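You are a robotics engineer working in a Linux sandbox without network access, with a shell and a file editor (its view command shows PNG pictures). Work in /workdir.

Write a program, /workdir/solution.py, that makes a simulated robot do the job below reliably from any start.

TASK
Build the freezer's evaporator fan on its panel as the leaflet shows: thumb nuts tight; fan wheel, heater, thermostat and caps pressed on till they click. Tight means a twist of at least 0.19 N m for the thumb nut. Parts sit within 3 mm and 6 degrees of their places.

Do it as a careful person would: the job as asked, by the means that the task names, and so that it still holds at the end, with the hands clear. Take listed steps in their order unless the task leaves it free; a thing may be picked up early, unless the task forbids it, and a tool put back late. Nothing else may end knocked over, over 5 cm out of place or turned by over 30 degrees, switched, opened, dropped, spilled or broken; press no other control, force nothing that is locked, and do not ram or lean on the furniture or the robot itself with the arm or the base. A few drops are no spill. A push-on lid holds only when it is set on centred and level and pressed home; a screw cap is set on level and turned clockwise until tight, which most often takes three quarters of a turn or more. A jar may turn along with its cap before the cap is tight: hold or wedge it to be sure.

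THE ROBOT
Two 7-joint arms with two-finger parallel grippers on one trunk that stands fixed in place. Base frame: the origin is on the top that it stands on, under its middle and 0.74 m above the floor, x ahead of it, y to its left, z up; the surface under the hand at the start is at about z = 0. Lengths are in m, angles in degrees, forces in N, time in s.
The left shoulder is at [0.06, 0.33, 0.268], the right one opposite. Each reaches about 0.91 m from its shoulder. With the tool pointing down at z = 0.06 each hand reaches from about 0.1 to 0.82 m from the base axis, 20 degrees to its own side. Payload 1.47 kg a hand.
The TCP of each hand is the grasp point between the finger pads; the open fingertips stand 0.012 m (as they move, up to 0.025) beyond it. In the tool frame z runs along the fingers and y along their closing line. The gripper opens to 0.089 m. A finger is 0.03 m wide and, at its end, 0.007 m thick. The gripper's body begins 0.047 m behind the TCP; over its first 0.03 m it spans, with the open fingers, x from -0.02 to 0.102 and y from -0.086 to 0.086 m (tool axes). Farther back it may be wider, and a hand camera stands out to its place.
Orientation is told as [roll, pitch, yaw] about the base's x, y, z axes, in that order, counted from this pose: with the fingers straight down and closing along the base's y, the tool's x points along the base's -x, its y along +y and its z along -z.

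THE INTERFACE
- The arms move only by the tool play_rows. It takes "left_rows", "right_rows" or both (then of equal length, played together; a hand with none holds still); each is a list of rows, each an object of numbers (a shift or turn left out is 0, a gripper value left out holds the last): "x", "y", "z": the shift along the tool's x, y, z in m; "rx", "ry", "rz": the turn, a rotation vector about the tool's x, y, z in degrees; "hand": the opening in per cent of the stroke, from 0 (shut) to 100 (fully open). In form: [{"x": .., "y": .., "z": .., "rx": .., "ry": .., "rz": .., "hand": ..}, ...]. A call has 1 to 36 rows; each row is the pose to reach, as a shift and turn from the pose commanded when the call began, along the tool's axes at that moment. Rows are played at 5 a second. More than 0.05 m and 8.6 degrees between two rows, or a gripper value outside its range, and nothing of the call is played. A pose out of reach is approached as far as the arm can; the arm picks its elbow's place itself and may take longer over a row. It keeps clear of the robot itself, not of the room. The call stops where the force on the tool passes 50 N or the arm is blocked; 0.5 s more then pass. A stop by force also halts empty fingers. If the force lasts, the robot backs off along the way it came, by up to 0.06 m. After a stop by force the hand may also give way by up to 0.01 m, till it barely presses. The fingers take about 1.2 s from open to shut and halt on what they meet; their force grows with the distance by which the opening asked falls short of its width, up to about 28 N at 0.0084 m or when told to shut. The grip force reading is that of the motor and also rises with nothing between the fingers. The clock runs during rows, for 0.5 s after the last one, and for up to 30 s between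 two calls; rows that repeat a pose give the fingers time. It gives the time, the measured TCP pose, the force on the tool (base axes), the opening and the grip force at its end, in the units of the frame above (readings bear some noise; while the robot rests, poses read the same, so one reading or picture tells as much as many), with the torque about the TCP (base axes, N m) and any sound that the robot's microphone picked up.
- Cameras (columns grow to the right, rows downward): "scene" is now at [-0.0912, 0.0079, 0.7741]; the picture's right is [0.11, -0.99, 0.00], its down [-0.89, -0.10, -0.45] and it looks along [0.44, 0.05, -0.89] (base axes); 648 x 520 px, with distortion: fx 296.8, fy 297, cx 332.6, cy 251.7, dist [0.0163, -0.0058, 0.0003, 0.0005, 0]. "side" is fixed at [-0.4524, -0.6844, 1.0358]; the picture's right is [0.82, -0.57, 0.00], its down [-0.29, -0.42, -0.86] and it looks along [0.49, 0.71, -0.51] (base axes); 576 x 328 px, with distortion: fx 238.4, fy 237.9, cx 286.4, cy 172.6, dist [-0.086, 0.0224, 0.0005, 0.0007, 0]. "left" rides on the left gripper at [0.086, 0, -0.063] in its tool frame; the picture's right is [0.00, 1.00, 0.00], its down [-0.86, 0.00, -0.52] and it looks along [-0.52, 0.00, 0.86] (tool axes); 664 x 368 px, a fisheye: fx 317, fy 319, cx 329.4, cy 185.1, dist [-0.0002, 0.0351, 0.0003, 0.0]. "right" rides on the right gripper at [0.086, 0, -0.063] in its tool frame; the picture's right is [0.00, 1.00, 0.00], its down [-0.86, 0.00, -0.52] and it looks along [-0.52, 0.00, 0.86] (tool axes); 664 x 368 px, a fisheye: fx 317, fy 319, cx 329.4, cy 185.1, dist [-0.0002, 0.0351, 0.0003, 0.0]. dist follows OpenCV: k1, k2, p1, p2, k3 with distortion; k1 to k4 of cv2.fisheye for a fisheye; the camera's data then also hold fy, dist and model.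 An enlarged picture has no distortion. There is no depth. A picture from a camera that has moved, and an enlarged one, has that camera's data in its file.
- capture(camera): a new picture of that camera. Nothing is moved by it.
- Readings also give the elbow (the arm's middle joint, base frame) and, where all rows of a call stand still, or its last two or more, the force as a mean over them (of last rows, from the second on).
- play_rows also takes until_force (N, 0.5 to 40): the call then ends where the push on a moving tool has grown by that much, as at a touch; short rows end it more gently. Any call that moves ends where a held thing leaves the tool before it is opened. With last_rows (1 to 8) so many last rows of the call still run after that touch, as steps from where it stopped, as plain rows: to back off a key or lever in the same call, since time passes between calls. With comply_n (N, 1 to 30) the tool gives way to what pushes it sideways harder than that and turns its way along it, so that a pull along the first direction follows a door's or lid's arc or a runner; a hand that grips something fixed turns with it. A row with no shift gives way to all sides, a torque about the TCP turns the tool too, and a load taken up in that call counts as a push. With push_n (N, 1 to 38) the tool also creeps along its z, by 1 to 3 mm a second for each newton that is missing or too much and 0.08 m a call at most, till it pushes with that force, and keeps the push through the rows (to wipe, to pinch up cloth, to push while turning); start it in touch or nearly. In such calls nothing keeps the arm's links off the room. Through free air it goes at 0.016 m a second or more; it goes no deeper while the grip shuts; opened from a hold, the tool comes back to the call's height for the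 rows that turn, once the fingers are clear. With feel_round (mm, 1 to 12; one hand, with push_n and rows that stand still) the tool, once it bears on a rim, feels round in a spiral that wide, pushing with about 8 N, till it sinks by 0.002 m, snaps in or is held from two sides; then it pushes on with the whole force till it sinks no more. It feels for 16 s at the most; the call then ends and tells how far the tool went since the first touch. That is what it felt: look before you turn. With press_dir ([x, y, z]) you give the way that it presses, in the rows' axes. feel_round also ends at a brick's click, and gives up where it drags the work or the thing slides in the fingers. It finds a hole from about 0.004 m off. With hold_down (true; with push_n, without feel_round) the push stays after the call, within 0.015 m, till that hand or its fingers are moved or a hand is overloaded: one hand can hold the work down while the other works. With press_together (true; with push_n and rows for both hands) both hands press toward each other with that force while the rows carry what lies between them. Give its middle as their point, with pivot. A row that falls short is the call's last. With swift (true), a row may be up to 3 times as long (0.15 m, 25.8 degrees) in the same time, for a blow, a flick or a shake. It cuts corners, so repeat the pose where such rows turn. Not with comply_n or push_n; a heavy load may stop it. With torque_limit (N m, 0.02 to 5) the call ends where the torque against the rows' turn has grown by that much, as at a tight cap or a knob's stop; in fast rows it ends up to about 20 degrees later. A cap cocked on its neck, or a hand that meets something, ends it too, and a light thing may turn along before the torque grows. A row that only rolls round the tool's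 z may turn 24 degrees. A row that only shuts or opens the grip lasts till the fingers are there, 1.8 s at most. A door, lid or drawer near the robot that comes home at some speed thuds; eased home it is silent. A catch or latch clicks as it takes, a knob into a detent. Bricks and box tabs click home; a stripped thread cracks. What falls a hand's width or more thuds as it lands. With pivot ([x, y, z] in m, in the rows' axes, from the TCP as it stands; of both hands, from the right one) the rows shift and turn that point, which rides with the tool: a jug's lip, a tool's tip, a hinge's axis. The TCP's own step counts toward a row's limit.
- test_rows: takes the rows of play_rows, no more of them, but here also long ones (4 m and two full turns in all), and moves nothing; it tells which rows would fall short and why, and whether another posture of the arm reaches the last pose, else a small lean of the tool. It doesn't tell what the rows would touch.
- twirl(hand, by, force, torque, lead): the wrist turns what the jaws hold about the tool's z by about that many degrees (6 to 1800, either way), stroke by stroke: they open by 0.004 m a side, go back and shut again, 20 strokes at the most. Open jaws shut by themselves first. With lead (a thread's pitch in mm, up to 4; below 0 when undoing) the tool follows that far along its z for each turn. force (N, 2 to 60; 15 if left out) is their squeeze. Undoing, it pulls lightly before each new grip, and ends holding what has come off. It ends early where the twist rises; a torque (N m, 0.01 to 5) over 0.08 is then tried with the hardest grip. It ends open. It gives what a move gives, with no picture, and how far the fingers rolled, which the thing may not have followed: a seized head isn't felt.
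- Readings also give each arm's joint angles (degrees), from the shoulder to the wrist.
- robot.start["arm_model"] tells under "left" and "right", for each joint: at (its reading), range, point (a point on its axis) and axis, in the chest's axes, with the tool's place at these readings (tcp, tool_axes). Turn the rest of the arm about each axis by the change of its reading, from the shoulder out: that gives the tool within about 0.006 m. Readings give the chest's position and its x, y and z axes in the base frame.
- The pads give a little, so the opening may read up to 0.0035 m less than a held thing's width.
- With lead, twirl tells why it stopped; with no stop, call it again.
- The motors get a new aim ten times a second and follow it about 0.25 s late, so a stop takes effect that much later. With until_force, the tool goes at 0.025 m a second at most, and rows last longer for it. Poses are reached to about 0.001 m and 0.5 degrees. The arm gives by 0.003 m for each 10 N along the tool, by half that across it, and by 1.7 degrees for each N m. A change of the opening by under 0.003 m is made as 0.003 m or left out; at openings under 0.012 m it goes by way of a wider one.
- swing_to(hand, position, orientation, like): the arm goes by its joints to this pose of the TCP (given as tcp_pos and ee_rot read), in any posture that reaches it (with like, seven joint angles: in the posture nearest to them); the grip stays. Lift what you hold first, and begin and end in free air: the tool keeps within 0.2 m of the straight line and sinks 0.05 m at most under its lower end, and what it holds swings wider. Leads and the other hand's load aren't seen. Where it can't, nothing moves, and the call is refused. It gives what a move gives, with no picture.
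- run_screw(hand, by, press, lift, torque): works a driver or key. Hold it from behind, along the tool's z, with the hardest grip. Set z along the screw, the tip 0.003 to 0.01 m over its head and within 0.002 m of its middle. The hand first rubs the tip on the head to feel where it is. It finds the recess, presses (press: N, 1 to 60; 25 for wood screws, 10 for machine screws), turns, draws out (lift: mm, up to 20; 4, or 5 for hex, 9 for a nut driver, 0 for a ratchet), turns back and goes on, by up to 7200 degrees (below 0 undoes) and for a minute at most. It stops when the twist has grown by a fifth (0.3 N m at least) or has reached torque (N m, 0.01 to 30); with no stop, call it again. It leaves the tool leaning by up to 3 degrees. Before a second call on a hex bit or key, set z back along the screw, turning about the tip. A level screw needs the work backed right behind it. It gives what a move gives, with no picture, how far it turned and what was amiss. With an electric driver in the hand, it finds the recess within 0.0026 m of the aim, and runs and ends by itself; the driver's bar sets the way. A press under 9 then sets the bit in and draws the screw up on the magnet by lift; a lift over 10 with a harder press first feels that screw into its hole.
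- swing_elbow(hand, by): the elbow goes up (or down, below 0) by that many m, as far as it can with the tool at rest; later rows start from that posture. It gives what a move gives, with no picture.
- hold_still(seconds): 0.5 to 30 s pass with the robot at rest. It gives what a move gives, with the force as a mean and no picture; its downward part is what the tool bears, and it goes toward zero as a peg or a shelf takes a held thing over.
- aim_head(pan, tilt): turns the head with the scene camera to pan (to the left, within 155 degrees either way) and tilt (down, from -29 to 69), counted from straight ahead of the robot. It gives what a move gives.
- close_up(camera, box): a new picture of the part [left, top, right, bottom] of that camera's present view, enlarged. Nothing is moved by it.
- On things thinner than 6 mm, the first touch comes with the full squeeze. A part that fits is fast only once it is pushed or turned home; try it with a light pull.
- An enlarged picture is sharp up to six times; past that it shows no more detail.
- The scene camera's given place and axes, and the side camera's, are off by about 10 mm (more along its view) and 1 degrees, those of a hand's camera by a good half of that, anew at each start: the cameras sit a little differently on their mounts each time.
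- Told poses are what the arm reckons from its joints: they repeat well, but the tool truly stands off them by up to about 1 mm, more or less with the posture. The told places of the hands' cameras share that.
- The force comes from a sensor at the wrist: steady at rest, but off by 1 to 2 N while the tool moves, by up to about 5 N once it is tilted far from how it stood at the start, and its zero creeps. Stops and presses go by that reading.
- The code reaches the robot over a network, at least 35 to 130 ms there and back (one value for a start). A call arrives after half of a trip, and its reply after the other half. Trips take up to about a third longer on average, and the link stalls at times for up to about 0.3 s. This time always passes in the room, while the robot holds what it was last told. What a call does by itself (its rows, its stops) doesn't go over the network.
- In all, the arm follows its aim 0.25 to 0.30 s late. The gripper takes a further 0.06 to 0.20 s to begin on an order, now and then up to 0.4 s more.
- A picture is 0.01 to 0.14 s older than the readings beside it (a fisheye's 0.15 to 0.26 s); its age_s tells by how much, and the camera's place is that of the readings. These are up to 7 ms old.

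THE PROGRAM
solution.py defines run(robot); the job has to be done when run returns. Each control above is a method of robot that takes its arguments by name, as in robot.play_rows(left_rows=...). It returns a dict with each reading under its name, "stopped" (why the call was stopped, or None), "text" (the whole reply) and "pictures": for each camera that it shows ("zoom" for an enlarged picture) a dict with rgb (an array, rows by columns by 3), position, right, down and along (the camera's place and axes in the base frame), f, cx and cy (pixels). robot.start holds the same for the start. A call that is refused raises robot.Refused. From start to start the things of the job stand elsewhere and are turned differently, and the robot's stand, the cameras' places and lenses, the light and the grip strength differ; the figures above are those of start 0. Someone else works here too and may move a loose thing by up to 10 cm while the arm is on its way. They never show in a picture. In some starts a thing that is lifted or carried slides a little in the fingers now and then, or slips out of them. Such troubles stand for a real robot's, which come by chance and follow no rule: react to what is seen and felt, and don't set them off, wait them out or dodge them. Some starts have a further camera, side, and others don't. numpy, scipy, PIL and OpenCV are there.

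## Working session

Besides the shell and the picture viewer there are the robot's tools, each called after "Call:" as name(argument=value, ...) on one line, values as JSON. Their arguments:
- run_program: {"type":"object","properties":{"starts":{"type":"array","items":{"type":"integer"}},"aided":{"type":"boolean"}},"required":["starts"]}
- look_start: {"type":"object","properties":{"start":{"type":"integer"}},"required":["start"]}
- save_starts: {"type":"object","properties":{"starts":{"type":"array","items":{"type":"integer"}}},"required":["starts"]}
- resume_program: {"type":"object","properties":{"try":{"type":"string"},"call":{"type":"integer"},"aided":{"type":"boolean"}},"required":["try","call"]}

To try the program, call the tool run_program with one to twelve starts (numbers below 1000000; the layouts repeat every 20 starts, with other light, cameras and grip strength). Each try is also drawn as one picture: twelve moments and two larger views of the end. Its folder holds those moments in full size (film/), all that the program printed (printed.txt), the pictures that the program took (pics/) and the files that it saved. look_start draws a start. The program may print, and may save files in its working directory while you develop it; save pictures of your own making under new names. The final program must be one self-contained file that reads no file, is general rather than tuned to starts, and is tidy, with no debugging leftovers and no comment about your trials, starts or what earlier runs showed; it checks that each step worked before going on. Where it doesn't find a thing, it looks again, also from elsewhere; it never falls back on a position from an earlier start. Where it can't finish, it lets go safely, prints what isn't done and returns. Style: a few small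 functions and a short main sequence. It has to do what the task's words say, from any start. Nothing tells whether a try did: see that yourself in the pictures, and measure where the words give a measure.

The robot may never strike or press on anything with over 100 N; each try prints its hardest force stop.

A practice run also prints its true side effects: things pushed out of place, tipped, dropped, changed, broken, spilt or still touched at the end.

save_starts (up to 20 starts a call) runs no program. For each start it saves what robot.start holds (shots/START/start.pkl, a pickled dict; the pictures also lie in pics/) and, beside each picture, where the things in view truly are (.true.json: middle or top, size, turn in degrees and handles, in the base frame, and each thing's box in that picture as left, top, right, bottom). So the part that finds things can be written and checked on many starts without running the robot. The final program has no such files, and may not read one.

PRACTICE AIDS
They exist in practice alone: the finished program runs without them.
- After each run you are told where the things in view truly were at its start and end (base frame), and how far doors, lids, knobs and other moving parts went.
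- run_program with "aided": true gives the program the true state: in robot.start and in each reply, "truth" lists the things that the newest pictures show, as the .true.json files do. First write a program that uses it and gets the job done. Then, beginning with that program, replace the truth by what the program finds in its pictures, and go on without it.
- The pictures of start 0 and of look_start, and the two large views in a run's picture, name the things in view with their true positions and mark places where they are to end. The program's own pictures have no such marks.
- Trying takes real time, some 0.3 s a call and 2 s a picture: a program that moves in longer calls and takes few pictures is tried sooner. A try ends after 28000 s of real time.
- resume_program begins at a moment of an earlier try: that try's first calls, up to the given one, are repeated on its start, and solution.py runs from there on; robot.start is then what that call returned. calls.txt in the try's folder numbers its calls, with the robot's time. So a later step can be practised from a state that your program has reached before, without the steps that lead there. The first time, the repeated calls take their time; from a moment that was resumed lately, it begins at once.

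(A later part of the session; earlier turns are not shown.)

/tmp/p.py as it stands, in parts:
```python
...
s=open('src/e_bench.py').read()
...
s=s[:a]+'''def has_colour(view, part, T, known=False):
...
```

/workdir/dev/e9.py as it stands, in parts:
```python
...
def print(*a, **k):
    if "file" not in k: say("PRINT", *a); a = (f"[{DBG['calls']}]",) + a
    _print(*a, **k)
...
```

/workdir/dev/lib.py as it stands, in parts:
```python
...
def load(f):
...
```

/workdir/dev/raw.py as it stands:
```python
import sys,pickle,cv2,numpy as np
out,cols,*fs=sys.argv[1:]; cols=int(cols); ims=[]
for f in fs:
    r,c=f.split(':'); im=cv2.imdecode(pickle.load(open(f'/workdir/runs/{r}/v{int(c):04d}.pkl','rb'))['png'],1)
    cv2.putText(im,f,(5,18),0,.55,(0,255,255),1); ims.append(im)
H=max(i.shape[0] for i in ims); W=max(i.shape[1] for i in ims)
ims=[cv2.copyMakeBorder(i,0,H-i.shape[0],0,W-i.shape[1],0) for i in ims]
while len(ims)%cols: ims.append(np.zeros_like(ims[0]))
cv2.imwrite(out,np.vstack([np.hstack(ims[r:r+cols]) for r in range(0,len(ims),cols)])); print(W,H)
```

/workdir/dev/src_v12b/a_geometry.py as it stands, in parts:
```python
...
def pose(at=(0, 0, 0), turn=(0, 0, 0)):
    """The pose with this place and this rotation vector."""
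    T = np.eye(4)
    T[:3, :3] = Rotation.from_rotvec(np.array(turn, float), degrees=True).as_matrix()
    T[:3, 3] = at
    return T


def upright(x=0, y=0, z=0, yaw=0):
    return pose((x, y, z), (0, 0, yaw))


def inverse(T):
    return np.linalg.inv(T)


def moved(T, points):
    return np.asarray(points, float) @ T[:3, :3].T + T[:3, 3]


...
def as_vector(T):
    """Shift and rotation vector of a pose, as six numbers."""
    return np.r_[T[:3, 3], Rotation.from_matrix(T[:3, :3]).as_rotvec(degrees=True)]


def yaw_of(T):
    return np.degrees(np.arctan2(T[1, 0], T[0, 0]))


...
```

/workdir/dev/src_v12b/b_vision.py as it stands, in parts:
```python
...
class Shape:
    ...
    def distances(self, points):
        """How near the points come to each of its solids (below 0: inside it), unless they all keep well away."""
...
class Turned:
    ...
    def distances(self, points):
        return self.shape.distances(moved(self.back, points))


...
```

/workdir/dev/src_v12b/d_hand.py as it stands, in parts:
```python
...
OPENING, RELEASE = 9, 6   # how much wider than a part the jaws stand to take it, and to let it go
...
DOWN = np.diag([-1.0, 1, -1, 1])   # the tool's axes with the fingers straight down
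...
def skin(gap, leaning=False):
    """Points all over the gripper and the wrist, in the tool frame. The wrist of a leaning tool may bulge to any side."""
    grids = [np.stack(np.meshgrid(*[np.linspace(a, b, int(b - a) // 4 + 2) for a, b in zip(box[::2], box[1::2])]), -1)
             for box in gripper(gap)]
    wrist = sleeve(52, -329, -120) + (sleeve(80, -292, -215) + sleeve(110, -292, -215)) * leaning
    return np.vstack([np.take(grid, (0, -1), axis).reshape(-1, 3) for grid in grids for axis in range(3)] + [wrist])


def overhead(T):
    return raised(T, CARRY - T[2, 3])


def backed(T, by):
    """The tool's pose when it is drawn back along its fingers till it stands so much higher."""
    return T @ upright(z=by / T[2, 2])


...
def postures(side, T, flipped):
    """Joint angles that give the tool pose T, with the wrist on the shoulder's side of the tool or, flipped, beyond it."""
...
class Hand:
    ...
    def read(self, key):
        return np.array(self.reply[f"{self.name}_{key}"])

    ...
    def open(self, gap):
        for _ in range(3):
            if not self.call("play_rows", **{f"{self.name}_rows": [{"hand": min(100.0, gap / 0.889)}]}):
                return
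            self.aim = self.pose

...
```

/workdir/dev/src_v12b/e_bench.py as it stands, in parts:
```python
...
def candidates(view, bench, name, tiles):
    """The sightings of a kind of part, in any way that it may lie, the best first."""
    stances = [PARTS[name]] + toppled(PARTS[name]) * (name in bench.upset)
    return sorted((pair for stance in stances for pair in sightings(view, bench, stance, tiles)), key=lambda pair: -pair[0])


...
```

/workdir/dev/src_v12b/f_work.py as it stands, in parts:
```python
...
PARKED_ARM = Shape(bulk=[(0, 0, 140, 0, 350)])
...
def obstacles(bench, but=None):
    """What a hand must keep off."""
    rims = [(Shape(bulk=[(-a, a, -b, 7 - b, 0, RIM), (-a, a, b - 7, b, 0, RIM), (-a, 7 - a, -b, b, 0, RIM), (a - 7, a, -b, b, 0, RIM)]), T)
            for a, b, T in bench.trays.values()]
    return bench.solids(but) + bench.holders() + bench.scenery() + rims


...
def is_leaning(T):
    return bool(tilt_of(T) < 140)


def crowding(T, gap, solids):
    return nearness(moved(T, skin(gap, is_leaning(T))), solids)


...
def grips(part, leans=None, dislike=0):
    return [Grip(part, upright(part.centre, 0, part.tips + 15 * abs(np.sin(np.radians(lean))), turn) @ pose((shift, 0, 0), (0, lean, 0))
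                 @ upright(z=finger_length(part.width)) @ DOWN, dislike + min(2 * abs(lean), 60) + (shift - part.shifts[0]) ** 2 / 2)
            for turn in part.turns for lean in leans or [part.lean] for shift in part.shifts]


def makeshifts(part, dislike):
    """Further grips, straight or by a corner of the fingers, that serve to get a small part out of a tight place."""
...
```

```bash
cd /workdir; cat > /tmp/t3.py <<'E'
exec(open('/workdir/dev/lib.py').read())
v=load('/workdir/runs/050_start27/v0335.pkl'); b=v.bench
v2=load('/workdir/runs/050_start27/v0317.pkl')
print([(t.part.name,t.part.tilt,np.round(t.pose[:3,3]),round(yaw_of(t.pose))) for t in b.loose])
print({k:(round(a),round(c),np.round(T[:2,3]),round(yaw_of(T))) for k,(a,c,T) in b.trays.items()})
th=candidates(v,b,'thumb nut',[(200,458)])[0][1]; print(th.part.tilt,as_vector(th.pose))
part=th.part; solids=obstacles(b)+[(PARKED_ARM, upright(60,-330))]
opts=grips(part)+makeshifts(part,110)
out=[]
for g in opts:
    T=th.pose@g.pose; gap=g.part.width+OPENING
    d=[(round(float(np.min(s.distances(moved(inverse(P),moved(T,skin(gap,is_leaning(T))))))),1),k) for k,(s,P) in enumerate(solids)]
    print(g.part.lean,round(yaw_of(T@DOWN)),round(crowding(T,gap,solids)),sorted(d)[:2],[[len(postures(1,X,f)) for X in (T,overhead(backed(T,40)))] for f in (0,1)])
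print(len(solids))
E
python3 /tmp/t3.py; python3 dev/raw.py viz/a.png 2 050_start27:317 050_start27:335
```

```text
[('guard', 0, array([ 425., -240.,    5.]), -1), ('heater', 0, array([ 416., -382.,   11.]), 90), ('fan wheel', 0, array([ 270., -213.,    5.]), 0), ('thermostat', 0, array([ 244., -383.,    3.]), 0), ('grommet', 0, array([ 407., -140.,    3.]), 0), ('grommet', 0, array([ 260., -304.,    4.]), 0), ('grommet', 0, array([ 400., -337.,    4.]), 0), ('cap', 0, array([287., 262.,   5.]), 0), ('cap', 0, array([281., 306.,   5.]), 0), ('cap', 0, array([276., 351.,   5.]), 0), ('cap', 0, array([241., 389.,   5.]), 0), ('grommet', 0, array([ 280., -398.,    4.]), 0)]
{False: (134, 154, array([ 357., -282.]), 89), True: (125, 124, array([309., 355.]), 6)}
150 [201.74 458.57   3.9    0.     0.   -72.73]
0 -73 919 [(-3.3, 28), (15.0, 0)] [[0, 1], [2, 1]]
0 -73 1070 [(-3.4, 28), (15.0, 0)] [[0, 1], [2, 1]]
0 -73 1139 [(-3.5, 28), (15.0, 0)] [[0, 1], [2, 1]]
0 -73 1139 [(-3.5, 28), (15.0, 0)] [[0, 1], [2, 1]]
0 -73 1070 [(-3.4, 28), (15.0, 0)] [[0, 1], [2, 1]]
0 107 919 [(-3.3, 28), (15.0, 0)] [[0, 1], [2, 1]]
0 107 1139 [(-3.5, 28), (15.0, 0)] [[0, 1], [2, 1]]
0 107 1070 [(-3.4, 28), (15.0, 0)] [[0, 1], [2, 1]]
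0 107 1070 [(-3.4, 28), (15.0, 0)] [[0, 1], [2, 1]]
0 107 1139 [(-3.5, 28), (15.0, 0)] [[0, 1], [2, 1]]
0 -73 919 [(-3.3, 28), (15.0, 0)] [[0, 1], [2, 1]]
0 -73 1070 [(-3.4, 28), (15.0, 0)] [[0, 1], [2, 1]]
0 -73 1139 [(-3.5, 28), (15.0, 0)] [[0, 1], [2, 1]]
0 -73 1139 [(-3.5, 28), (15.0, 0)] [[0, 1], [2, 1]]
0 -73 1070 [(-3.4, 28), (15.0, 0)] [[0, 1], [2, 1]]
0 107 919 [(-3.3, 28), (15.0, 0)] [[0, 1], [2, 1]]
0 107 1139 [(-3.5, 28), (15.0, 0)] [[0, 1], [2, 1]]
0 107 1070 [(-3.4, 28), (15.0, 0)] [[0, 1], [2, 1]]
0 107 1070 [(-3.4, 28), (15.0, 0)] [[0, 1], [2, 1]]
0 107 1139 [(-3.5, 28), (15.0, 0)] [[0, 1], [2, 1]]
-25 -73 908 [(-3.1, 28), (15.0, 0)] [[1, 2], [2, 2]]
-25 -73 602 [(-2.7, 28), (15.0, 0)] [[1, 2], [2, 2]]
-25 -73 942 [(-3.4, 28), (15.0, 0)] [[1, 2], [2, 2]]
-25 107 947 [(-3.4, 28), (15.0, 0)] [[0, 2], [0, 2]]
-25 107 1055 [(-3.5, 28), (15.0, 0)] [[0, 2], [0, 2]]
-25 107 903 [(-3.0, 28), (15.0, 0)] [[0, 2], [0, 2]]
20 -73 907 [(-3.4, 28), (15.0, 0)] [[0, 2], [0, 1]]
20 -73 990 [(-3.3, 28), (15.0, 0)] [[0, 2], [0, 1]]
20 -73 1095 [(-3.4, 28), (15.0, 0)] [[0, 2], [0, 1]]
20 107 898 [(-3.0, 28), (15.0, 0)] [[1, 2], [2, 2]]
20 107 952 [(-3.4, 28), (15.0, 0)] [[1, 2], [2, 2]]
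20 107 561 [(-2.7, 28), (15.0, 0)] [[1, 2], [2, 2]]
35 -73 1056 [(-3.5, 28), (15.0, 0)] [[0, 2], [0, 2]]
35 -73 807 [(-3.0, 28), (15.0, 0)] [[0, 2], [0, 2]]
35 -73 1086 [(-3.5, 28), (15.0, 0)] [[0, 2], [0, 2]]
35 107 1022 [(-3.3, 28), (15.0, 0)] [[1, 2], [2, 2]]
35 107 987 [(-3.4, 28), (15.0, 0)] [[1, 0], [2, 0]]
35 107 691 [(-2.9, 28), (15.0, 0)] [[1, 2], [2, 2]]
50 -73 1007 [(-3.2, 28), (15.0, 0)] [[1, 2], [2, 2]]
50 -73 664 [(-2.8, 28), (15.0, 0)] [[2, 2], [2, 2]]
50 -73 1107 [(-3.5, 28), (15.0, 0)] [[0, 2], [2, 2]]
50 107 3052 [(-41.1, 25), (-3.4, 28)] [[0, 0], [0, 0]]
50 107 3046 [(-44.0, 25), (-3.3, 28)] [[0, 0], [0, 0]]
50 107 2848 [(-38.3, 25), (-3.0, 28)] [[0, 0], [0, 0]]
62 -73 860 [(-2.9, 28), (7.4, 17)] [[0, 2], [2, 2]]
62 -73 572 [(-2.7, 28), (5.8, 17)] [[0, 2], [2, 2]]
62 -73 1127 [(-3.5, 28), (8.7, 17)] [[0, 2], [2, 2]]
62 107 3042 [(-63.2, 25), (-3.3, 28)] [[0, 0], [0, 0]]
62 107 3001 [(-66.0, 25), (-3.3, 28)] [[0, 0], [0, 0]]
62 107 2964 [(-60.3, 25), (-3.2, 28)] [[0, 0], [0, 0]]
30
664 664
```

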